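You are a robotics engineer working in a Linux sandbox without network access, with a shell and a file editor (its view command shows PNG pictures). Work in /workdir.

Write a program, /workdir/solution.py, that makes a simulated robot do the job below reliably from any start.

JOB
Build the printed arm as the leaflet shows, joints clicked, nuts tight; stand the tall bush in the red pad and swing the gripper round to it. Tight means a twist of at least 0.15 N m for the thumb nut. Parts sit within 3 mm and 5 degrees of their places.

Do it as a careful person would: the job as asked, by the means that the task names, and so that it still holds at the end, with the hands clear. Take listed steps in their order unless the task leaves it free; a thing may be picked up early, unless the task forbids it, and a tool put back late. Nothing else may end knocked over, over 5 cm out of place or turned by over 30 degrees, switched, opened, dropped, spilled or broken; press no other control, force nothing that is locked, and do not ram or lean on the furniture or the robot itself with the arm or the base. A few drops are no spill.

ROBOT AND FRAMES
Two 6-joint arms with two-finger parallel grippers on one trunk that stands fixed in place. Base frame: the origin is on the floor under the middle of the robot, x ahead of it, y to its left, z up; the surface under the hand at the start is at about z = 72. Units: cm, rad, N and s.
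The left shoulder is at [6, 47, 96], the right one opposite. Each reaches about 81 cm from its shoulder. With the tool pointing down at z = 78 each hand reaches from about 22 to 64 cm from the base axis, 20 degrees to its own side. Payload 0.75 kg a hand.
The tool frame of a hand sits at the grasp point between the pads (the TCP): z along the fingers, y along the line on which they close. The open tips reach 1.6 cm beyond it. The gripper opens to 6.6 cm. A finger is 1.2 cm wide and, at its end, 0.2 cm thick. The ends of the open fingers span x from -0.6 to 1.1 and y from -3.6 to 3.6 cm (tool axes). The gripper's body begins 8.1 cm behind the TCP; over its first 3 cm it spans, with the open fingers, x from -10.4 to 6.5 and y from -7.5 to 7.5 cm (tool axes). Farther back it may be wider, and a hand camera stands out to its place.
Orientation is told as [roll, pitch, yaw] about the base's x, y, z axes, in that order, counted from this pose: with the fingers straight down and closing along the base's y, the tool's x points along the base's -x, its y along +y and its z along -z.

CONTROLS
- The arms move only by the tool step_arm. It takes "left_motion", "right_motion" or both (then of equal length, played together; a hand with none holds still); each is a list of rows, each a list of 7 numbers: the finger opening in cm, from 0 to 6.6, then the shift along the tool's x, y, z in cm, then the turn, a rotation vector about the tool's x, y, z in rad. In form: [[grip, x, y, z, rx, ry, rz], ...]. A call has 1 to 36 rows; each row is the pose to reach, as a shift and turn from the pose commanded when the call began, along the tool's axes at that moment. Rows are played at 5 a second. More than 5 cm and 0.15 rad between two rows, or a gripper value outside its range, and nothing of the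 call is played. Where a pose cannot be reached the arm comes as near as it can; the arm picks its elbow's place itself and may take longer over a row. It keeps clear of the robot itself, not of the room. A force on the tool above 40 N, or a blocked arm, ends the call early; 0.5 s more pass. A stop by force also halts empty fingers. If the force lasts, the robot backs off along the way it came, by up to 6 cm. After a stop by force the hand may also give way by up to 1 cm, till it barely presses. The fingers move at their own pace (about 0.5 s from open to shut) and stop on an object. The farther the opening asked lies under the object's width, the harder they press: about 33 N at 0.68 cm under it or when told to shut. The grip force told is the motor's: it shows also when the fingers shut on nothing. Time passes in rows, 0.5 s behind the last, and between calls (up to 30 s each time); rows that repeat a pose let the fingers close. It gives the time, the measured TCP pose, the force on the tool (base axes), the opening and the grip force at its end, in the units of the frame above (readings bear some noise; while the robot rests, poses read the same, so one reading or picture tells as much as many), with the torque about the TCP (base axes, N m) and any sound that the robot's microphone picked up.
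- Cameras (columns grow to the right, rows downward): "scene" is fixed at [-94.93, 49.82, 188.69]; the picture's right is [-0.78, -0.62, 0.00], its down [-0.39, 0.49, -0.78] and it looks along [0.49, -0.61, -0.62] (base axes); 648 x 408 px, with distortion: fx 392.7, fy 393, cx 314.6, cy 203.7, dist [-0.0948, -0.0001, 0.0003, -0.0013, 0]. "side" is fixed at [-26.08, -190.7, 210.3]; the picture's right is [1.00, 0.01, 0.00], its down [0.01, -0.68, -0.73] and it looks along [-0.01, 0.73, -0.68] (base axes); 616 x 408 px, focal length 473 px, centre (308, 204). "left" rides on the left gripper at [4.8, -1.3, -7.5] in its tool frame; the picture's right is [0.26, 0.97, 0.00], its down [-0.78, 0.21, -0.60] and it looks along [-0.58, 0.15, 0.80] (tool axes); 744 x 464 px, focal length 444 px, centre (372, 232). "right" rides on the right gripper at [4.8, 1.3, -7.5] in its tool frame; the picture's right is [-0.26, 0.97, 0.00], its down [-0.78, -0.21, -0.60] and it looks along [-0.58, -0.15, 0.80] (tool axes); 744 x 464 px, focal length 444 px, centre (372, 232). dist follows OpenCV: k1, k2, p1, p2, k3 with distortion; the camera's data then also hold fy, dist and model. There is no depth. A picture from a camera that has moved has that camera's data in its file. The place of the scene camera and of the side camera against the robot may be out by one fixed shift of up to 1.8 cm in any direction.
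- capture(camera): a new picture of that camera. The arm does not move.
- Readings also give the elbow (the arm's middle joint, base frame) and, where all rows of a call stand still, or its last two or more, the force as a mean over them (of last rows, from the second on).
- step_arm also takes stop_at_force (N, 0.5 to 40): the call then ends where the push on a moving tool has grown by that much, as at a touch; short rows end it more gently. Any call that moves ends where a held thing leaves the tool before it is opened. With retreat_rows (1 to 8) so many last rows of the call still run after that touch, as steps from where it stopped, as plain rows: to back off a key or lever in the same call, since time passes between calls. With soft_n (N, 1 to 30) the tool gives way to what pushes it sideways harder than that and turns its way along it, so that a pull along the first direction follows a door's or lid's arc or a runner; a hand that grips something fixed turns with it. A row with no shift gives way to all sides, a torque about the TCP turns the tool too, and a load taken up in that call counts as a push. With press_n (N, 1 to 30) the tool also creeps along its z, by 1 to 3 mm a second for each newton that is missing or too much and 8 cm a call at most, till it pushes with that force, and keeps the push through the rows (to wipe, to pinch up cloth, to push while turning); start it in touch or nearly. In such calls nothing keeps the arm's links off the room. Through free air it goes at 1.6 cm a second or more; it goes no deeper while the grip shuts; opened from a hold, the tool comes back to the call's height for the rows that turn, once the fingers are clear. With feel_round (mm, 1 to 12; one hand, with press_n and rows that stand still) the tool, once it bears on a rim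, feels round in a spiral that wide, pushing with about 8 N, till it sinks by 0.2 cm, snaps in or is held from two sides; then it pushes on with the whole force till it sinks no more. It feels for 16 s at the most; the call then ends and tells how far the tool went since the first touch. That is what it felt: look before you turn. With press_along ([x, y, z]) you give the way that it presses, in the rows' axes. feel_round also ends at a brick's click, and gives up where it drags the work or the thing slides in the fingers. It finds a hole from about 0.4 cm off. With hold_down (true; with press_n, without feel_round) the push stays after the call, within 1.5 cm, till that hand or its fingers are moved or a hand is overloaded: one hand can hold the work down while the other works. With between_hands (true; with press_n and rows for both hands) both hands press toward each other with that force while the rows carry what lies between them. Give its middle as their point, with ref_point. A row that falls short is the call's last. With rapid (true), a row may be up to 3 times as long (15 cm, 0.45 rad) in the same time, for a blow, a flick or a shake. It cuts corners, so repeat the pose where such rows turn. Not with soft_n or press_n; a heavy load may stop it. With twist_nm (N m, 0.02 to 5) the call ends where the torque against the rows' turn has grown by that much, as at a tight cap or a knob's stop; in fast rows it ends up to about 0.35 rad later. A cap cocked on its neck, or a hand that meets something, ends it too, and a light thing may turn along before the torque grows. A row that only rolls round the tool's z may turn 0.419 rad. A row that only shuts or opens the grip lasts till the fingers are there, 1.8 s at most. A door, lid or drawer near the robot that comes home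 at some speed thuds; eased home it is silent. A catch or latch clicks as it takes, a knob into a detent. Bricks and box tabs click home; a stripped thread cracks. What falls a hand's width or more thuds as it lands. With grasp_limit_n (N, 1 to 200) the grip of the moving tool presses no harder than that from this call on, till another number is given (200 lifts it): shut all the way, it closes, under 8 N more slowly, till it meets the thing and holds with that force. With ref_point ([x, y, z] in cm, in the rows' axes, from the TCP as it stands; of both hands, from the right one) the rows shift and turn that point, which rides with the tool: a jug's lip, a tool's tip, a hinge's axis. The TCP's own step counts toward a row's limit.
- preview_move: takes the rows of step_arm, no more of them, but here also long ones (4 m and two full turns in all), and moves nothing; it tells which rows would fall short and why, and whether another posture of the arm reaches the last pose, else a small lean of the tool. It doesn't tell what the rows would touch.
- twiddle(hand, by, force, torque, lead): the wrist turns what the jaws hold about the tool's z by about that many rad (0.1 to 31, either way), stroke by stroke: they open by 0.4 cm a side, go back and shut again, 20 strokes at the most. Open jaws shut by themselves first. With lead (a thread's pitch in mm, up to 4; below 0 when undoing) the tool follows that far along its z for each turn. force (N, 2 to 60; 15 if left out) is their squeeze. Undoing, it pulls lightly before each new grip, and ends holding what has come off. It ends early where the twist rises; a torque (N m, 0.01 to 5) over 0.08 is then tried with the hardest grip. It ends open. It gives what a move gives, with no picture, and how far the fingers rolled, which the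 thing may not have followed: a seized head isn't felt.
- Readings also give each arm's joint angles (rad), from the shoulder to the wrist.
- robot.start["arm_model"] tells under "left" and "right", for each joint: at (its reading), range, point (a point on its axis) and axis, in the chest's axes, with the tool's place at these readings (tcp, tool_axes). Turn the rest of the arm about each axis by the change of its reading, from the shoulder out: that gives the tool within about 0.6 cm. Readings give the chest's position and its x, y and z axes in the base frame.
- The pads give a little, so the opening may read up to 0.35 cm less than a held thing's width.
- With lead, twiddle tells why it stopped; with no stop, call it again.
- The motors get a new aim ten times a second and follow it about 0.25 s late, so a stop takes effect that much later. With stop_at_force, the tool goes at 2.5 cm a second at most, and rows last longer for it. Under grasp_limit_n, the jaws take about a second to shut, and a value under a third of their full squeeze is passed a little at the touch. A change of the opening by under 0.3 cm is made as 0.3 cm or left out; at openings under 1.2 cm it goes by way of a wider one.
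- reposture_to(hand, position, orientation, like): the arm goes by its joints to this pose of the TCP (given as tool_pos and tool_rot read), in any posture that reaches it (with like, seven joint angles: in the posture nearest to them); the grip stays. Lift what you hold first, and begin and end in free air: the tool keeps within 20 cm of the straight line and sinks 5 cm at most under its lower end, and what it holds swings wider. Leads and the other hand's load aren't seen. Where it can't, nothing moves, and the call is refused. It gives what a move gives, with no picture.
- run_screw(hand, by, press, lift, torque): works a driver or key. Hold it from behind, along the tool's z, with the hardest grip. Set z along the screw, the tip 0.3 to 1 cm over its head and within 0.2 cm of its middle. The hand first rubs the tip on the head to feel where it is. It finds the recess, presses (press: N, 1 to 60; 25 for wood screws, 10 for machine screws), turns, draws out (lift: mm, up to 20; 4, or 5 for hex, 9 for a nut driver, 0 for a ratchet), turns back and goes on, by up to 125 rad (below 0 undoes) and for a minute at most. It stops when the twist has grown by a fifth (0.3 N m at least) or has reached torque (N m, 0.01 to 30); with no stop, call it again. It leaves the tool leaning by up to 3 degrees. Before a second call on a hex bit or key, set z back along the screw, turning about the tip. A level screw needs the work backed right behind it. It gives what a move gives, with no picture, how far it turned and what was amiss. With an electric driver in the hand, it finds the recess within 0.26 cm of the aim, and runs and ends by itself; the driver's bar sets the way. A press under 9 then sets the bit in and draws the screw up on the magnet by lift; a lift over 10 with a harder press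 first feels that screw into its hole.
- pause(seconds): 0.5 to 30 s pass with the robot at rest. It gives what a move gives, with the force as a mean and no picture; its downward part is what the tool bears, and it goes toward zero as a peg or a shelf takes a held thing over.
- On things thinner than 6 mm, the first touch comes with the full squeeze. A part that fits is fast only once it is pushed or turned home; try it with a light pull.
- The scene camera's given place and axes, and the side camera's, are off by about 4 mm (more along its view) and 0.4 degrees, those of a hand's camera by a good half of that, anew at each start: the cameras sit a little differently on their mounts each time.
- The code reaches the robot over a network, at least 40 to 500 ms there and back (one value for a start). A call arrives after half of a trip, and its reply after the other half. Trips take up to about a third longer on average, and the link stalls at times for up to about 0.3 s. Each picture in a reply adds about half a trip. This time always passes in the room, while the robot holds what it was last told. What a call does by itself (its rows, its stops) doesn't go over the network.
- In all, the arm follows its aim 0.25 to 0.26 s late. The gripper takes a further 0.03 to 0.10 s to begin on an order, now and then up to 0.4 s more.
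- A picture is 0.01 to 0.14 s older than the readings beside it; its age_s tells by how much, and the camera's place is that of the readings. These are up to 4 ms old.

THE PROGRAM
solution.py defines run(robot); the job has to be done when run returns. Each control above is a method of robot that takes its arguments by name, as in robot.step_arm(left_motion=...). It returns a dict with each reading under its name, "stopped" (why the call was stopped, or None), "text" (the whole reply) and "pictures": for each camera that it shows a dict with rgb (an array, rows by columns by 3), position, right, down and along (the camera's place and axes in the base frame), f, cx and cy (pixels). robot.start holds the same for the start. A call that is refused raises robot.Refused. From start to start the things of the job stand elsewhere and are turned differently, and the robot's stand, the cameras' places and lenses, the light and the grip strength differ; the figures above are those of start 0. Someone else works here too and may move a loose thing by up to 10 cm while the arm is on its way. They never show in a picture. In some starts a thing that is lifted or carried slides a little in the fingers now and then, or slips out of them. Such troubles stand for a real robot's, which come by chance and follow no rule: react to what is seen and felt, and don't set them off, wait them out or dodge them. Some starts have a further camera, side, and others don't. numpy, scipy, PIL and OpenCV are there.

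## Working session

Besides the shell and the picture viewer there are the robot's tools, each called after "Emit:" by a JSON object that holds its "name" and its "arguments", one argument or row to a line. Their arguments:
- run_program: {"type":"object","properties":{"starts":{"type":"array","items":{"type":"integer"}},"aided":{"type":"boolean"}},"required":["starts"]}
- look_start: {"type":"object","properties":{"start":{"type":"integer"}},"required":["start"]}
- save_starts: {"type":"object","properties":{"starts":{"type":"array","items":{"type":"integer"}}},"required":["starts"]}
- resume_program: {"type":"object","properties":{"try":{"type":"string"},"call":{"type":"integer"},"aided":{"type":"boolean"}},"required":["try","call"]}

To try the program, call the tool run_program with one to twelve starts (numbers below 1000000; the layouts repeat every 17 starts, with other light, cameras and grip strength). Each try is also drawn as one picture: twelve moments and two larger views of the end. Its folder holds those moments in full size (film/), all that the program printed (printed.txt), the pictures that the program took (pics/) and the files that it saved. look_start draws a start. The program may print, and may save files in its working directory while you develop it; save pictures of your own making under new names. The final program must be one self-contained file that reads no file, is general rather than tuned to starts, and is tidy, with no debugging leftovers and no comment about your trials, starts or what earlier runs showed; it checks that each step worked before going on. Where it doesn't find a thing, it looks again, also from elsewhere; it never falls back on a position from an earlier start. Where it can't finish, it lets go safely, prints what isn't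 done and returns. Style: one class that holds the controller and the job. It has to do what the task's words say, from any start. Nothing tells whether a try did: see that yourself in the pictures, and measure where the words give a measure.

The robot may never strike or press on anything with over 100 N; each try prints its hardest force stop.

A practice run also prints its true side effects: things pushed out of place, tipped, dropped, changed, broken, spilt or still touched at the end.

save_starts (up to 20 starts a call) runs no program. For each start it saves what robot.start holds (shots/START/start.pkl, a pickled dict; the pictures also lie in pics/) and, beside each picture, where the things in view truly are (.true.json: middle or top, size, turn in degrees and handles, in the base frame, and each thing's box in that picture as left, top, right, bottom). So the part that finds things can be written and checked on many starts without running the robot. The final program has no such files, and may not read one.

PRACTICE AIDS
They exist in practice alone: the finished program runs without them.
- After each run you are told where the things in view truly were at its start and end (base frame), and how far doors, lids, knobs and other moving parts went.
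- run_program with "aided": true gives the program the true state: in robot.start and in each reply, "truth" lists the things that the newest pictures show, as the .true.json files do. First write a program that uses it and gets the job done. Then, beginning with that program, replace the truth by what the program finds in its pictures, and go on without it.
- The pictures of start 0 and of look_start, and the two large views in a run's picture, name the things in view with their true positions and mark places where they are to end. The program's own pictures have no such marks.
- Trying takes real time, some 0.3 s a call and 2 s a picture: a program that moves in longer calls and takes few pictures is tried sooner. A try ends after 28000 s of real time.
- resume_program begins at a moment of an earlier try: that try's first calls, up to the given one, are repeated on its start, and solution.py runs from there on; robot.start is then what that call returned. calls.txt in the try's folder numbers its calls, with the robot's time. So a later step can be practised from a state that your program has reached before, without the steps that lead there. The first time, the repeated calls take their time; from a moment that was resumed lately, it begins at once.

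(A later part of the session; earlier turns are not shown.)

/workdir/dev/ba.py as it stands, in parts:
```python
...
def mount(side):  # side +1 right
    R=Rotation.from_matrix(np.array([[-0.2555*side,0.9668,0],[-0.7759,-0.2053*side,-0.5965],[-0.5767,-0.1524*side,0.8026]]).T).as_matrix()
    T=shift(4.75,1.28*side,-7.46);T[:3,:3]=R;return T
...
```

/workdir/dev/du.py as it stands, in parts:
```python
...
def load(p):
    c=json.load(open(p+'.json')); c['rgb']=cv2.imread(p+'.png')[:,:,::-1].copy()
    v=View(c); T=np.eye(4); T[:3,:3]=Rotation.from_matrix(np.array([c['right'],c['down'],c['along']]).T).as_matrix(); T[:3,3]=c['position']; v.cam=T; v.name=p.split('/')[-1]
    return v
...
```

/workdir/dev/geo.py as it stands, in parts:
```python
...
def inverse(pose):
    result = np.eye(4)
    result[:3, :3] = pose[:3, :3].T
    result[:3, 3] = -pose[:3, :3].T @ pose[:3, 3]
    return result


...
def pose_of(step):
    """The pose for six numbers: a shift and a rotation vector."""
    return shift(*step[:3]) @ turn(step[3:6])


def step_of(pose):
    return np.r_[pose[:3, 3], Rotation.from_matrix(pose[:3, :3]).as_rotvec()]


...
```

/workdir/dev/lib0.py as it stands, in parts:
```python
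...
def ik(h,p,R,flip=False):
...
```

View /workdir/v/a.png

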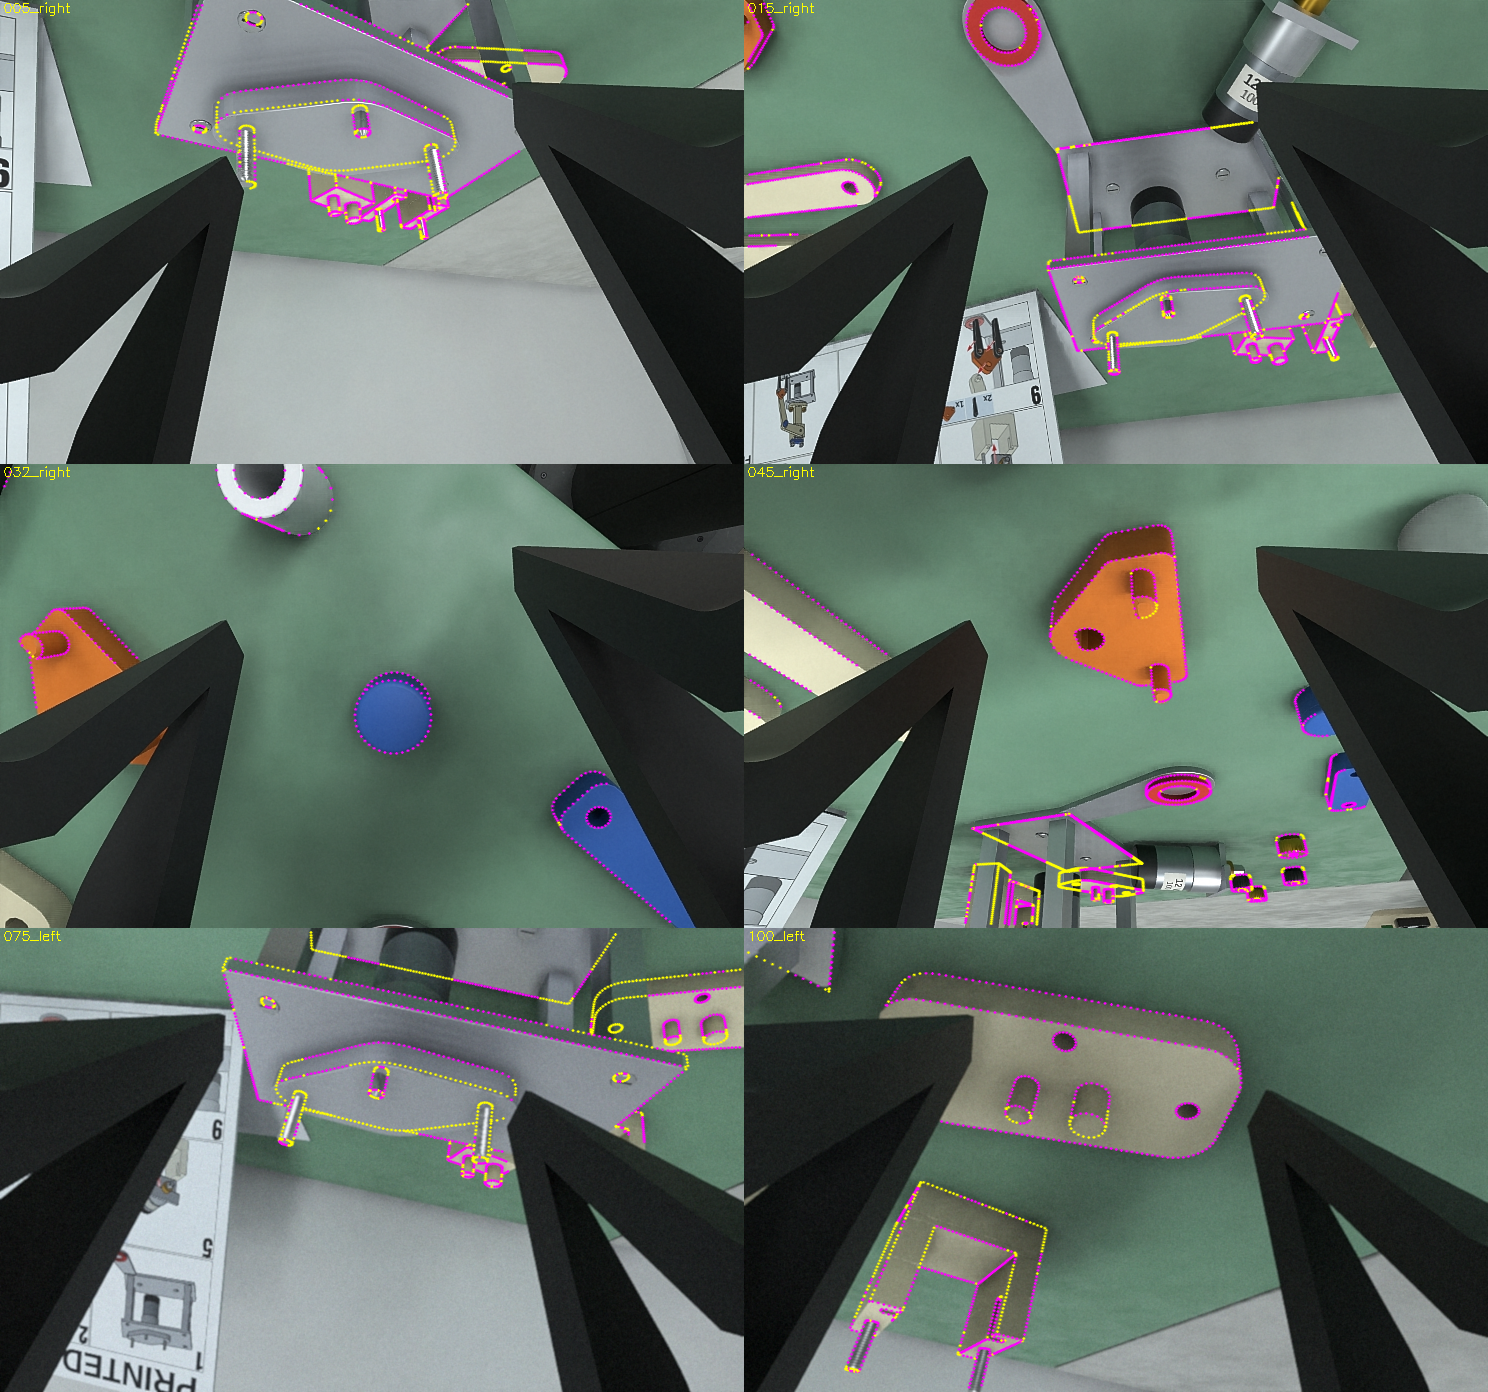

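```bash
cd /workdir/dev; cat > t6.py <<'E'
from ba import *; import glob,lib0
from scipy.optimize import least_squares
np.set_printoptions(linewidth=200,suppress=True,precision=2)
x=pickle.load(open('ba1.pkl','rb'))
for side,h,m in((1,'right',[-0.03,.28,-.19,-.005,0,0]),(-1,'left',[-.0,.06,.3,-.004,0,0])):
    D=[]
    for f in sorted(glob.glob(f'../runs/005_start0/pics/*{h}.png')):
        v=load(f[:-4]);Tr=v.cam@inverse(mount(side));Tt=v.cam@pose_of(x[v.name])@inverse(mount(side)@pose_of(m))
        q=lib0.ik(h,Tr[:3,3],Tr[:3,:3]);qt=lib0.ik(h,Tt[:3,3],Tt[:3,:3]);e=step_of(inverse(Tr)@Tt)
        print(v.name,q[[0,1,3,4,5,6]],'dp',Tt[:3,3]-Tr[:3,3],'tool',e[:3],np.degrees(e[3:]).round(1),'dq',np.degrees(qt-q)[[0,1,3,4,5,6]].round(1))
E
python3 t6.py
```

```text
000_right [0.73 0.19 1.43 0.   1.53 0.72] dp [ 0.08  0.93 -0.22] tool [-0.08  0.93  0.21] [-1.1 -1.9 -0.8] dq [ 1.1 -0.1  0.5 -0.5 -2.6  0.3]
005_right [ 0.81  0.62  1.3  -0.01  0.72  0.02] dp [-0.25  0.76 -0.01] tool [-0.32  0.71  0.19] [ 0.2 -2.5 -1.2] dq [ 0.9 -0.4  1.6 -1.2 -3.6  0.5]
007_right [ 0.64  0.73  1.11  0.41  0.96 -0.93] dp [-0.16  0.47 -0.07] tool [-0.34  0.25  0.26] [ 1.9 -1.1 -1.2] dq [ 0.8 -1.   2.4 -0.2 -3.8 -0.8]
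010_right [ 0.98  0.78  1.02 -0.41  1.02  0.93] dp [-0.18  1.16 -0.32] tool [0.11 1.18 0.3 ] [ 1.2 -1.7 -0.1] dq [ 1.5  2.4 -3.3 -2.7  1.4  2.3]
012_right [ 1.12  0.71  1.17 -0.49  1.06  1.21] dp [-0.34  0.95 -0.22] tool [0.31 0.98 0.07] [-1.8 -1.6 -1. ] dq [ 0.9  0.2  0.6 -1.4 -2.5  0.8]
015_right [ 0.97  0.73  0.98 -0.08  1.36  0.87] dp [-0.2   0.84 -0.37] tool [0.14 0.85 0.35] [-1.3 -2.1 -0.9] dq [ 1.  -0.4  1.6 -1.  -3.5  0.4]
020_right [ 0.85  0.68  1.46 -0.    0.99  0.01] dp [-0.1   0.93 -0.18] tool [-0.62  0.69  0.19] [ 0.4 -2.1 -1. ] dq [ 1.   0.1  0.3 -0.6 -2.5  0.3]
022_right [ 1.05  0.64  1.72 -0.58  0.65  1.45] dp [-0.34  1.07 -0.13] tool [ 0.32  1.08 -0.  ] [-2.  -0.8 -1.1] dq [ 0.8  0.4 -0.1 -1.2 -2.   0.7]
025_right [ 1.04  1.23  0.5  -0.01  1.88  0.04] dp [-0.11  0.74 -0.54] tool [-0.74  0.5   0.21] [-1.2 -1.1 -1.4] dq [ 0.1  1.9 -3.2  1.2  0.1 -0.9]
027_right [ 1.2   0.67  1.69 -0.47  0.65  1.35] dp [-0.42  1.1  -0.15] tool [0.22 1.16 0.08] [-1.8 -1.  -1.1] dq [ 0.9  0.6 -0.5 -1.2 -1.8  0.8]
030_right [ 0.9   0.61  1.76  0.4   0.59 -1.23] dp [-0.02  0.78 -0.1 ] tool [-0.69 -0.16  0.33] [ 2.  -0.4 -1.2] dq [ 1.1  0.2  0.1 -0.6 -2.6  0.3]
032_right [0.9  0.75 1.46 0.   1.39 0.04] dp [-0.05  0.88 -0.54] tool [-0.8   0.62  0.19] [ 0.1 -1.9 -0.9] dq [ 0.8  0.4 -0.2  0.1 -2.1 -0.2]
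035_right [ 1.11  0.44  2.15 -0.67  0.47  1.65] dp [-0.44  1.2  -0.17] tool [0.42 1.22 0.04] [-2.1 -0.4 -1.1] dq [ 1.1  0.6 -0.4 -1.4 -1.9  1.3]
037_right [ 0.72  0.39  2.22  0.65  0.39 -1.54] dp [ 0.17  0.59 -0.11] tool [-0.51 -0.22  0.29] [ 2.1  0.1 -1.2] dq [ 1.4  0.2  0.1 -0.2 -2.8  0.3]
040_right [0.67 0.79 1.38 0.01 1.44 0.03] dp [-0.02  0.76 -0.52] tool [-0.62  0.63  0.27] [ 0.2 -2.1 -0.9] dq [ 0.8 -0.1  0.7  0.1 -2.7 -0.2]
043_right [ 0.86  0.46  2.09 -0.61  0.48  1.56] dp [-0.3   1.17 -0.08] tool [ 0.5   1.1  -0.07] [-2.2 -0.4 -1.1] dq [ 1.1  0.2  0.  -1.3 -2.   1.2]
045_right [ 0.48  0.42  2.15  0.63  0.43 -1.51] dp [ 0.15  0.44 -0.12] tool [-0.4  -0.08  0.26] [ 2.1 -0.1 -1.3] dq [ 1.2  0.   0.6  0.5 -2.9 -0.8]
048_right [0.49 0.62 1.73 0.02 1.25 0.01] dp [ 0.07  0.71 -0.54] tool [-0.57  0.6   0.32] [ 0.2 -2.2 -0.9] dq [ 0.9 -0.1  0.8  0.2 -2.9 -0.1]
051_right [ 0.73  0.34  2.35 -0.8   0.38  1.82] dp [-0.32  1.21 -0.12] tool [ 0.72  1.02 -0.08] [-2.2  0.2 -1.1] dq [ 1.4  0.2  0.1 -1.5 -2.   1.7]
054_right [ 0.27  0.31  2.4   0.88  0.34 -1.82] dp [ 0.05  0.1  -0.18] tool [-0.05 -0.01  0.21] [ 1.9  0.7 -0.9] dq [ 1.4 -0.   0.7  1.2 -2.9 -0.9]
056_right [0.43 0.69 1.37 0.15 1.32 0.43] dp [ 0.08  0.59 -0.37] tool [-0.15  0.58  0.36] [-0.7 -2.1 -1. ] dq [ 0.7 -0.6  1.6 -0.  -3.3 -0.5]
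059_right [ 0.64  0.42  2.02 -0.43  0.48  1.08] dp [-0.09  1.07  0.01] tool [ 0.15  1.06 -0.05] [-1.9 -1.3 -1.2] dq [ 1.1  0.   0.4 -1.4 -2.3  1.2]
061_right [0.42 0.62 1.51 0.01 0.98 0.57] dp [ 0.1   0.62 -0.12] tool [-0.    0.63  0.13] [-1.  -1.9 -1.1] dq [ 0.7 -0.5  1.3 -0.2 -3.  -0.3]
064_right [0.32 0.64 1.58 0.13 1.04 0.42] dp [ 0.15  0.51 -0.27] tool [-0.11  0.52  0.27] [-0.9 -2.  -1.2] dq [ 0.6 -0.5  1.3  0.1 -3.1 -0.7]
066_right [0.45 0.92 1.04 0.11 1.33 0.47] dp [-0.02  0.56 -0.29] tool [-0.01  0.55  0.31] [-0.8 -2.2 -1. ] dq [ 0.7 -1.1  2.6 -0.2 -3.9 -0.4]
000_left [ 0.9   0.24  1.41 -0.    1.51  0.9 ] dp [-0.   -0.44 -0.06] tool [ 0.   -0.44  0.05] [ 2.  -0.8 -3.7] dq [ 0.1 -0.7  1.2  0.5 -2.5  3.8]
073_left [ 0.8   0.59  1.35 -0.01  0.69  0.03] dp [-0.31 -0.58  0.31] tool [-0.32 -0.62 -0.18] [ 0.5 -2.1 -3.9] dq [ 0.6 -0.8  1.5  0.2 -2.9  4.3]
075_left [ 0.97  0.75  1.09 -0.42  0.97  0.96] dp [-0.36 -0.7   0.26] tool [ 0.07 -0.76 -0.33] [ 1.7 -1.  -4.1] dq [ 0.5 -0.7  1.1 -0.2 -2.2  4.8]
078_left [ 0.62  0.71  1.15  0.42  0.95 -0.95] dp [-0.28 -0.44  0.24] tool [-0.45 -0.36 -0.03] [-1.1 -1.3 -3.9] dq [ 0.6 -1.1  2.   0.4 -2.7  3.9]
083_left [0.82 0.68 1.34 0.   1.11 0.02] dp [-0.18 -0.74  0.02] tool [-0.41 -0.64 -0.01] [ 0.3 -2.1 -3.8] dq [ 0.6 -0.6  1.1  0.2 -2.6  4.3]
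085_left [ 0.94  0.69  1.42 -0.2   0.92  1.05] dp [-0.07 -0.71  0.18] tool [ 0.03 -0.71 -0.19] [ 1.9 -0.6 -3.8] dq [ 0.3 -0.4  0.4  0.4 -2.   3.9]
088_left [ 0.75  0.54  1.89  0.42  0.38 -0.74] dp [-0.09 -0.49  0.44] tool [-0.54 -0.3  -0.25] [-0.3 -1.4 -3.9] dq [ 0.6 -0.6  0.5  1.2 -1.3  3.3]
090_left [ 1.05  0.59  1.81 -0.79  0.57  1.57] dp [-0.41 -0.79  0.22] tool [ 0.16 -0.84 -0.34] [ 2.4  0.1 -3.9] dq [ 0.3 -0.5  0.5  0.2 -2.2  4. ]
093_left [0.69 0.66 1.59 0.01 1.18 0.01] dp [-0.13 -0.81 -0.15] tool [-0.43 -0.71  0.03] [-0.6 -1.8 -4.1] dq [ 1.2 -0.3  0.5 -0.4 -2.   5.4]
095_left [ 0.82  0.43  2.15 -0.49  0.37  1.08] dp [-0.32 -0.98  0.3 ] tool [ 0.05 -1.02 -0.33] [ 2.  -0.5 -3.9] dq [ 0.8 -0.5  0.2  1.2 -1.6  3.5]
097_left [0.57 0.93 1.   0.   1.21 0.01] dp [-0.18 -0.68  0.08] tool [-0.21 -0.67 -0.08] [ 0.5 -1.7 -3.7] dq [ 0.5 -0.9  1.7  0.5 -2.5  4. ]
100_left [ 0.66  0.86  1.25 -0.31  0.9   1.08] dp [-0.22 -0.78  0.24] tool [ 0.32 -0.69 -0.36] [ 1.9 -0.5 -3.8] dq [ 0.5 -0.8  1.3  0.3 -2.3  4.3]
102_left [ 0.43  0.75  1.5   0.46  0.64 -1.06] dp [-0.1 -0.5  0.2] tool [-0.46 -0.29 -0.02] [-0.8 -1.  -3.8] dq [ 0.6 -0.5  1.   0.8 -1.8  3.7]
107_left [ 0.62  0.83  0.98 -0.    0.93  0.02] dp [-0.24 -0.61  0.25] tool [-0.23 -0.64 -0.17] [ 0.5 -1.7 -3.9] dq [ 0.5 -1.   1.9  0.3 -2.6  4.1]
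110_left [ 0.44  0.86  1.    0.43  0.95 -0.95] dp [-0.22 -0.45  0.15] tool [-0.37 -0.37  0.03] [-1.  -1.2 -3.7] dq [ 0.5 -1.2  2.5  0.7 -2.9  3.3]
112_left [ 0.73  0.75  1.12 -0.4   0.92  0.9 ] dp [-0.31 -0.68  0.23] tool [ 0.15 -0.69 -0.34] [ 1.8 -1.1 -4.1] dq [ 0.5 -1.   1.8 -0.2 -2.6  4.9]
114_left [0.47 0.91 1.05 0.01 0.73 0.01] dp [-0.23 -0.64  0.3 ] tool [-0.2  -0.67 -0.23] [ 0.5 -1.7 -3.9] dq [ 0.6 -1.   2.   0.2 -2.7  4.2]
117_left [ 0.64  0.99  0.97 -0.56  0.82  1.1 ] dp [-0.37 -0.78  0.25] tool [ 0.26 -0.73 -0.46] [ 1.9 -0.6 -4. ] dq [ 0.5 -1.1  2.1 -0.3 -2.6  5. ]
119_left [ 0.29  0.95  1.05  0.61  0.78 -1.13] dp [-0.22 -0.42  0.14] tool [-0.29 -0.4   0.03] [-1.1 -0.8 -3.8] dq [ 0.6 -1.1  2.3  0.8 -2.7  3.3]
```

```bash
cd /workdir && ls . dev runs shots && cat dev/lib0.py
```

```text
.:
crop.py
dev
lab.py
mont.py
pics
runs
shots
solution.py
start0
v

dev:
ba.py
ba0.pkl
ba1.pkl
camu.py
du.py
e3.py
e4.py
geo.py
lib0.py
models0.py
t1.py
t2.py
t3.py
t4.py
t5.py
t6.py

runs:
002_start2
003_start0
004_start0
005_start0
006_start1

shots:
0
1
10
11
12
13
14
15
16
2
3
4
5
6
7
8
9
import numpy as np, cv2, json, pickle, time
from scipy.spatial.transform import Rotation as Rot
D0=np.diag([-1.,1,-1])
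def rpy2R(r): return Rot.from_euler('xyz',r).as_matrix()@D0
def R2rpy(R): return Rot.from_matrix(R@D0).as_euler('xyz')
def Rz(a): return Rot.from_euler('z',a).as_matrix()
def Ry(a): return Rot.from_euler('y',a).as_matrix()
def Rx(a): return Rot.from_euler('x',a).as_matrix()
class B:
    def __init__(s,robot):
        s.r=robot; s.last=robot.start; s.cmd={}; s.g={}; s.log=[]
        for h in('left','right'):
            s.cmd[h]=s.meas(h); s.g[h]=6.6
    def meas(s,h): return np.array(s.last[h+'_tool_pos']),rpy2R(s.last[h+'_tool_rot'])
    def rows(s,h,p,R,g=None,v=3.0,w=0.12,hold=0):
        p0,R0=s.cmd[h]; g=s.g[h] if g is None else g
        d=R0.T@(np.array(p)-p0); rv=Rot.from_matrix(R0.T@R).as_rotvec()
        n=int(max(1,np.ceil(np.linalg.norm(d)/v),np.ceil(np.linalg.norm(rv)/w)))
        return [[g,*(d*k/n),*(rv*k/n)] for k in list(range(1,n+1))+[n]*hold]
    def move(s,h,p,R=None,g=None,v=3.0,w=0.12,hold=0,**k):
        R=s.cmd[h][1] if R is None else R
        rows=s.rows(h,p,R,g,v,w,hold)
        rows=[[float(x) for x in r] for r in rows]
        s.last=s.r.step_arm(**{h+'_motion':rows},**k)
        s.cmd[h]=(np.array(p,float),R)
        if g is not None: s.g[h]=g
        return s.last
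    def cap(s,h):
        r=s.r.capture(camera=h); return r['pictures'][h]
L1,L2,L3,OFF=30.594,30.0,19.97,0.1974
def shoulder(h): return np.array([6.,47. if h=='left' else -47.,96.])
def fk(h,q):
    sg=-1 if h=='left' else 1
    A=Rz(sg*q[0]); e=shoulder(h)+A@Ry(q[1]+OFF)@[0,0,L1]
    F=A@Ry(q[1]+q[3]); w=e+F@[0,0,L2]
    T=F@Rz(sg*q[4])@Ry(q[5])@Rz(sg*q[6])
    return w+T@[0,0,L3],T,e,w
def ik(h,p,R,flip=False):
    sg=-1 if h=='left' else 1
    w=np.array(p)-R[:,2]*L3-shoulder(h); d=np.linalg.norm(w)
    if d>L1+L2-0.05: return None
    yaw=np.arctan2(w[1],w[0]); a=np.arctan2(np.hypot(w[0],w[1]),w[2])
    a1=a-np.arccos((L1**2+d*d-L2**2)/(2*L1*d)); a2=a+np.arccos((L2**2+d*d-L1**2)/(2*L2*d))
    M=(Rz(yaw)@Ry(a2)).T@R
    r1,pt,r2=Rot.from_matrix(M).as_euler('ZYZ')
    if flip: r1,pt,r2=(r1+2*np.pi)%(2*np.pi)-np.pi,-pt,(r2+2*np.pi)%(2*np.pi)-np.pi
    return np.array([sg*yaw,a1-OFF,0,a2-a1+OFF,sg*r1,pt,sg*r2])
def camaxes(h):
    sy=1 if h=='right' else -1
    a=np.array([-0.58,-0.15*sy,0.80]);r=np.array([-0.26*sy,0.97,0]);a/=np.linalg.norm(a);r-=a*(a@r);r/=np.linalg.norm(r);d=np.cross(a,r)
    return np.array([4.8,1.3*sy,-7.5]),np.stack([r,d,a],1)
def tilted(az,tilt,roll=0.): return Rz(az)@Ry(-tilt)@D0@Rz(roll)
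def lookpose(h,P,dist,az,tilt,roll=0.,uv=(0,-0.1)):
    c,C=camaxes(h); R=tilted(az,tilt,roll); d=np.array([uv[0],uv[1],1.]);d/=np.linalg.norm(d)
    return np.array(P)-R@(c+C@d*dist),R
def visit(b,h,P,dist,daz,tilt,roll=0.,uv=(0,-0.12),up=0):
    d=np.array(P)-shoulder(h); az=np.arctan2(d[1],d[0])+daz
    p,R=lookpose(h,P,dist,az,tilt,roll,uv)
    q=ik(h,p,R)
    if q is None or q[3]<0.35: print('unreach',h,P,daz,tilt); return
    if b is None: print(h,P,p.round(1),q.round(2)); return
    if up: 
        b.move(h,np.r_[b.cmd[h][0][:2],up]); b.move(h,np.r_[p[:2],up],R)
    r=b.move(h,p,R,hold=2)
    t=time.time();b.cap(h)
    print(h,P,p.round(2),r[h+'_tool_pos'],r['stopped'],r['t'])
```

```bash
cd /workdir && cat dev/geo.py dev/models0.py
```

```text
import cv2
import numpy as np
from scipy.spatial import ConvexHull
from scipy.spatial.transform import Rotation

X, Y, Z = np.eye(3)


# ---------------------------------------------------------------- rigid motions

def turn(vector):
    """The 4x4 pose that turns by a rotation vector."""
    pose = np.eye(4)
    pose[:3, :3] = cv2.Rodrigues(np.asarray(vector, float))[0]
    return pose


def shift(x=0.0, y=0.0, z=0.0):
    pose = np.eye(4)
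    pose[:3, 3] = x, y, z
    return pose


def inverse(pose):
    result = np.eye(4)
    result[:3, :3] = pose[:3, :3].T
    result[:3, 3] = -pose[:3, :3].T @ pose[:3, 3]
    return result


def carry(pose, points):
    return np.asarray(points, float) @ pose[:3, :3].T + pose[:3, 3]


def pose_of(step):
    """The pose for six numbers: a shift and a rotation vector."""
    return shift(*step[:3]) @ turn(step[3:6])


def step_of(pose):
    return np.r_[pose[:3, 3], Rotation.from_matrix(pose[:3, :3]).as_rotvec()]


def heading(pose):
    return np.arctan2(pose[1, 0], pose[0, 0])


def wrap(angle):
    return (angle + np.pi) % (2 * np.pi) - np.pi


def unit(vectors):
    return vectors / (np.linalg.norm(vectors, axis=-1, keepdims=True) + 1e-12)


norm = np.linalg.norm


# ---------------------------------------------------------------- shapes

def rounded(*circles):
    """The outline round circles (x, y, radius) that are given anticlockwise."""
    circles = np.array(circles, float)
    gap = np.roll(circles, -1, 0) - circles
    normal = np.arctan2(gap[:, 1], gap[:, 0]) - np.arccos(-gap[:, 2] / np.hypot(gap[:, 0], gap[:, 1]))
    points = []
    for (x, y, radius), start, end in zip(circles, np.roll(normal, 1), normal):
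        span = (end - start) % (2 * np.pi)
        angles = start + np.linspace(0, span, int(span / 0.27) + 2 if radius else 1)
        points += [(x + radius * np.cos(a), y + radius * np.sin(a)) for a in angles]
    return np.array(points)


def box(x0, x1, y0, y1, radius=0.0):
    r = radius
    return rounded((x1 - r, y0 + r, r), (x1 - r, y1 - r, r), (x0 + r, y1 - r, r), (x0 + r, y0 + r, r))


def disc(x, y, radius, flat=None):
    """A circle; with flat, a D that is cut off so far above the middle."""
    if flat is None:
        angles = np.arange(20) * np.pi / 10
    else:
        cut = np.arccos(flat / radius)
        angles = np.pi / 2 + np.linspace(cut, 2 * np.pi - cut, 16)
    return np.c_[x + radius * np.cos(angles), y + radius * np.sin(angles)]


class Shape:
    """A rigid body made of convex prisms, with points spread along its edges."""

    SPACING = 0.17

    def __init__(self, prisms=(), holes=(), hulls=()):
        """prisms: (outline, bottom, top[, pose]); holes: (outline, level, side[, pose]); hulls: corners."""
        self.planes, self.corners, rows = [], [], [np.zeros((0, 13))]
        for outline, bottom, top, *pose in prisms:
            pose = pose[0] if pose else np.eye(4)
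            sides = self.side_normals(outline)
            ring = np.c_[outline, np.zeros(len(outline))]
            normals = np.r_[sides, [Z, -Z]] @ pose[:3, :3].T
            anchors = carry(pose, np.r_[ring, [top * Z, bottom * Z]])
            self.planes.append(np.c_[normals, -np.sum(normals * anchors, 1)])
            self.corners.append(carry(pose, np.r_[ring + bottom * Z, ring + top * Z]))
            edges = [self.rim(outline, top, Z), self.rim(outline, bottom, -Z)]
            count = int((top - bottom) / self.SPACING + 0.93) + 1
            levels = bottom + (np.arange(count) + 0.5) / count * (top - bottom)
            for corner, before, after in zip(ring, np.roll(sides, 1, 0), sides):
                rest = np.r_[Z, before, after, before @ after > 0.9]
                edges.append(np.c_[corner + levels[:, None] * Z, np.tile(rest, (count, 1))])
            rows.append(self.moved(np.concatenate(edges), pose))
        for corners in hulls:
            self.planes.append(np.unique(ConvexHull(corners).equations.round(5), axis=0))
            self.corners.append(np.array(corners, float))
        rows = np.concatenate(rows)
        rims = [rows[self.real_edges(rows)]]
        for outline, level, side, *pose in holes:
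            rim = self.rim(outline, level, side * Z)
            rim[:, 9:12] = side * Z
            rims.append(self.moved(rim, pose[0] if pose else np.eye(4)))
        self.edges = np.concatenate(rims)

    @staticmethod
    def side_normals(outline):
        along = unit(np.roll(outline, -1, 0) - outline)
        return np.c_[along[:, 1], -along[:, 0], np.zeros(len(along))]

    def rim(self, outline, level, face):
        """Rows of point, tangent, the two faces' normals and whether the edge is smooth."""
        rows = []
        for start, end, side in zip(outline, np.roll(outline, -1, 0), self.side_normals(outline)):
            count = int(norm(end - start) / self.SPACING + 0.013) or 1
            points = start + (np.arange(count)[:, None] + 0.5) / count * (end - start)
            rest = np.r_[level, unit(end - start), 0, face, side, 0]
            rows.append(np.c_[points, np.tile(rest, (count, 1))])
        return np.concatenate(rows)

    @staticmethod
    def moved(rows, pose):
        axes = (rows[:, 3:12].reshape(-1, 3) @ pose[:3, :3].T).reshape(-1, 9)
        return np.c_[carry(pose, rows[:, :3]), axes, rows[:, 12]]

    def distance(self, points):
        """A lower bound of each point's distance from the body; below zero inside it."""
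        return np.min([np.max(points @ p[:, :3].T + p[:, 3], 1) for p in self.planes], 0)

    def real_edges(self, rows):
        """False for the seams between prisms and for edges that are buried."""
        point, first, second = rows[:, :3], 0.03 * rows[:, 6:9], 0.03 * rows[:, 9:12]
        square = np.abs(np.sum(first * second, 1)) < 2e-4
        a = self.distance(point + first - second * square[:, None]) < -1e-3
        b = self.distance(point - first * square[:, None] + second) < -1e-3
        c = self.distance(point + first + second) < -1e-3
        return ~(a | b) | (c & (a != b))

    def hides(self, points, eye, margin=0.0):
        """Whether the body stands between the eye and each of the points."""
        hidden = np.zeros(len(points), bool)
        near = 0.06 / norm(eye - points, axis=1)
        for planes in self.planes:
            height = points @ planes[:, :3].T + planes[:, 3] - margin
            rise = (planes[:, :3] @ eye + planes[:, 3] - margin) - height
            crossing = -height / np.where(np.abs(rise) < 1e-9, 1e-9, rise)
            enter = np.max(np.where(rise < 0, crossing, -np.inf), 1)
            leave = np.min(np.where(rise >= 0, crossing, np.inf), 1)
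            hidden |= np.maximum(enter, near) < np.minimum(leave, 1)
        return hidden

    def seen_edges(self, eye):
        """The indices of the edge points that show from a point in the body's frame."""
        edges = self.edges
        sight = eye - edges[:, :3]
        first, second = np.sum(sight * edges[:, 6:9], 1) > 0, np.sum(sight * edges[:, 9:12], 1) > 0
        chosen = np.flatnonzero(np.where(edges[:, 12] > 0, first != second, first | second))
        lifted = edges[chosen, :3] + 0.008 * (edges[chosen, 6:9] + edges[chosen, 9:12])
        return chosen[~self.hides(lifted, eye)]


# ---------------------------------------------------------------- pictures

class View:
    """One picture of a hand camera. Poses in it count from the camera: right, down, along."""

    def __init__(self, picture):
        self.rgb = np.asarray(picture["rgb"])
        self.focus = picture["f"]
        self.centre = np.array([picture["cx"], picture["cy"]]) - 0.5
        self.size = np.array(self.rgb.shape[1::-1])
        self.smooth = cv2.GaussianBlur(self.rgb.astype(np.float32), (0, 0), 0.9)
        self.slope = [cv2.Scharr(self.smooth, cv2.CV_32F, *d, scale=1 / 32) for d in ((1, 0), (0, 1))]
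        self.grain = max(0.6, float(np.median(np.sqrt(np.sum(self.slope[0] ** 2 + self.slope[1] ** 2, 2)))))
        self.covers = []

    def pixels(self, points):
        return self.centre + self.focus * points[..., :2] / np.maximum(points[..., 2:], 0.1)

    def rays(self, pixels):
        flat = (np.asarray(pixels, float) - self.centre) / self.focus
        return np.concatenate([flat, np.ones_like(flat[..., :1])], -1)

    def within(self, points, border=3):
        pixels = self.pixels(points)
        return np.all((pixels > border) & (pixels < self.size - 1 - border), -1) & (points[..., 2] > 1)

    @staticmethod
    def read(image, pixels):
        places = np.ascontiguousarray(pixels, np.float32)
        return cv2.remap(image, places, None, cv2.INTER_LINEAR, borderMode=cv2.BORDER_REPLICATE)

    def clear(self, points, covers=()):
        """Whether points lie in the picture with no finger and no other body before them."""
        shown = self.within(points)
        for shape, pose, margin in [*self.covers, *covers]:
            back = inverse(pose)
            shown[shown] = ~shape.hides(carry(back, points[shown]), back[:3, 3], margin)
        return shown

    def edges_of(self, shape, pose, covers=()):
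        """The indices of a body's edge points that should show, and their normals in the picture."""
        chosen = shape.seen_edges(inverse(pose)[:3, 3])
        chosen = chosen[self.clear(carry(pose, shape.edges[chosen, :3]), covers)]
        points = carry(pose, shape.edges[chosen, :3])
        along = self.pixels(points + 0.01 * shape.edges[chosen, 3:6] @ pose[:3, :3].T) - self.pixels(points)
        long_enough = norm(along, axis=1) * points[:, 2] / self.focus > 0.003
        return chosen[long_enough], unit(along[long_enough, ::-1] * [-1, 1])

    def crossings(self, pixels, normals, reach):
        """Along each normal: where edges of the picture cross it, and how clear each is (0 to 1)."""
        offsets = np.arange(-reach - 1, reach + 2.0)
        places = pixels[:, None] + offsets[:, None] * normals[:, None]
        gx, gy = (self.read(slope, places) for slope in self.slope)
        nx, ny = normals[:, None, :1], normals[:, None, 1:]
        across, along = norm(gx * nx + gy * ny, axis=2), norm(gx * ny - gy * nx, axis=2)
        before, here, after = across[:, :-2], across[:, 1:-1], across[:, 2:]
        peak = (here >= before) & (here > after)
        strength = np.maximum(here - 1.5 * along[:, 1:-1] - 1.2 * self.grain, 0) * peak
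        fine = np.where(peak, 0.5 * (before - after) / np.minimum(before - 2 * here + after, -1e-6), 0)
        return offsets[1:-1] + fine, strength / (strength + 3 * self.grain + 2)

    def match(self, pixels, normals, blur):
        """For each edge point, how far off along its normal the picture's edge is, and a weight."""
        offsets, clearness = self.crossings(pixels, normals, int(2.5 * blur) + 1)
        likely = clearness * np.exp(-0.5 * (offsets / blur) ** 2)
        best = np.argmax(likely, 1)[:, None]
        return np.take_along_axis(offsets, best, 1)[:, 0], np.take_along_axis(likely, best, 1)[:, 0]
from geo import *
class P(dict):
    __getattr__=dict.__getitem__
FRONT=turn(X*np.pi/2)   # local z -> -y
DIM=P(
 foot=P(a=4.8,b=2.2,r=1.2,t=1.2,s=3.6,hr=0.32,py=-1.5,pr=0.27,bx=-0.85,br=0.5,sx=0.95,sr=0.35,h=2.35),
 clamp=P(a=3.4,b=1.1,r=0.5,t=1.0,s=2.5,hr=0.32),
 column=P(a=1.9,b=1.2,t=8.1,bx=-0.85,br=0.5,sx=0.95,sr=0.35,h=9.15),
 bracket=P(a=3.1,i=1.9,y0=-2.6,y1=2.6,f=1.4,t=5.2,s=2.5,sy=0.8,sr=0.25,h=7.15,g0=-1.75,g1=-1.2,gx=2.6,gz=3.2),
 upper=P(r0=1.8,r1=1.4,l=10.,t=1.2,hr=0.46,hf=0.3,pr=0.45,pf=0.3,h=3.2,ang=-0.21),
 fore=P(r0=1.6,r1=1.3,l=12.,t=1.2,hr=0.46,hf=0.3,pr=0.45,pf=0.3,h=2.3,ang=-1.38),
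 body=P(r0=1.3,r1=0.3,a=2.6,y0=-1.6,y1=-2.6,t=1.2,hr=0.46,hf=0.3,px=2.0,py=-2.0,pr=0.35,pf=0.22,h=2.3),
 finger=P(r0=0.8,a=0.3,l=6.3,t=1.2,hr=0.36,hf=0.22,r1=0.1),
 cap=P(r=1.2,t=1.35),bush=P(r=1.05,t=3.6,hr=0.6),nut=P(r=1.1,t=1.4,hr=0.27),
 motor=P(a=2.5,z0=0.,z1=1.85,b=1.5,zb=-1.85,t=0.4,gr=1.65,gl=2.5,mr=1.4,ml=6.8,br=0.7,bl=1.4,sr=0.42,sf=0.28,sl=2.6),
 stand=P(x0=-9.,x1=6.,b=3.8,z1=-1.0,z0=-1.5,bz=-11.9,px0=-8.,px1=5.,py=2.8,pw=0.45,rx=6.6,ry=-11.5,ro=1.9,ri=1.15,rz=-11.5,tr=2.1,tz=-11.9,sr=0.4),
 hub=P(s=3.6,r0=1.0,r1=2.2,t=0.8,sr=0.25,h=2.3,py=-1.5,pr=0.25,ph=0.8),
)
def foot(d): return Shape([(box(-d.a,d.a,-d.b,d.b,d.r),0,d.t),(disc(d.bx,0,d.br),d.t,d.h),(disc(d.sx,0,d.sr),d.t,d.h)],[(disc(d.s,0,d.hr),d.t,1),(disc(-d.s,0,d.hr),d.t,1),(disc(0,d.py,d.pr),d.t,1)])
def clamp(d): return Shape([(box(-d.a,d.a,-d.b,d.b,d.r),0,d.t)],[(disc(s*d.s,0,d.hr),z,k) for s in(1,-1) for z,k in((d.t,1),(0,-1))])
def column(d): return Shape([(box(-d.a,d.a,-d.b,d.b),0,d.t),(disc(d.bx,0,d.br),d.t,d.h),(disc(d.sx,0,d.sr),d.t,d.h)])
def bracket(d):
    p=[(box(-d.i,d.i,d.y0,d.y1),0,d.f)]
    for s in(1,-1):
        B=lambda a,b,y0,y1:box(*sorted((s*a,s*b)),y0,y1)
        p+=[(B(d.i,d.a,d.y0,d.g0),0,d.t),(B(d.i,d.a,d.g1,d.y1),0,d.t),(B(d.gx,d.a,d.g0,d.g1),0,d.t),(B(d.i,d.gx,d.g0,d.g1),0,d.gz),(disc(s*d.s,d.sy,d.sr),d.t,d.h)]
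    return Shape(p)
def link(d):
    x,y=d.l*np.cos(d.ang),d.l*np.sin(d.ang)
    return Shape([(rounded((0,0,d.r0),(x,y,d.r1)),0,d.t),(disc(x,y,d.pr,d.pf),d.t,d.h)],[(disc(0,0,d.hr,d.hf),d.t,1)])
upper=fore=link
def body(d): return Shape([(rounded((0,0,d.r0),(-d.a,d.y0,d.r1),(-d.a,d.y1,d.r1),(d.a,d.y1,d.r1),(d.a,d.y0,d.r1)),0,d.t)]+[(disc(s*d.px,d.py,d.pr,d.pf),d.t,d.h) for s in(1,-1)],[(disc(0,0,d.hr,d.hf),d.t,1)])
def finger(d): return Shape([(rounded((0,0,d.r0),(-d.a,-d.l,d.r1),(d.a,-d.l,d.r1)),0,d.t)],[(disc(0,0,d.hr,d.hf),d.t,1)])
def cap(d): return Shape([(disc(0,0,d.r),0,d.t)])
def bush(d): return Shape([(disc(0,0,d.r),0,d.t)],[(disc(0,0,d.hr),d.t,1)])
nut=bush
def motor(d):
    F=FRONT
    return Shape([(box(-d.a,d.a,d.z0,d.z1),0,d.t,F),(box(-d.b,d.b,d.zb,d.z0),0,d.t,F),(disc(0,0,d.gr),-d.gl,0,F),(disc(0,0,d.mr),-d.ml,-d.gl,F),(disc(0,0,d.br),d.t,d.bl,F),(disc(0,0,d.sr,d.sf),d.bl,d.sl,F)])
def stand(d):
    p=[(box(d.x0,d.x1,-d.b,d.b),d.z0,d.z1),(box(d.x0,d.x1,-d.b,d.b),-12.2,d.bz),(disc(d.rx,d.ry,d.ro),d.tz,d.rz)]
    return Shape(p,[(disc(d.rx,d.ry,d.ri),d.rz,1)]+[(disc(x,y,d.sr),d.z1+0.05,1) for x in(d.px0,d.px1) for y in(d.py,-d.py)])
def hub(d): return Shape([(rounded((d.s,0,d.r0),(0,0,d.r1),(-d.s,0,d.r0),(0,-1e-4,d.r1)),-d.t,0),(disc(d.s,0,d.sr),0,d.h),(disc(-d.s,0,d.sr),0,d.h),(disc(0,d.py,d.pr),0,d.ph)])
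def make(n,d=None): return globals()[n](d or DIM[n])
```

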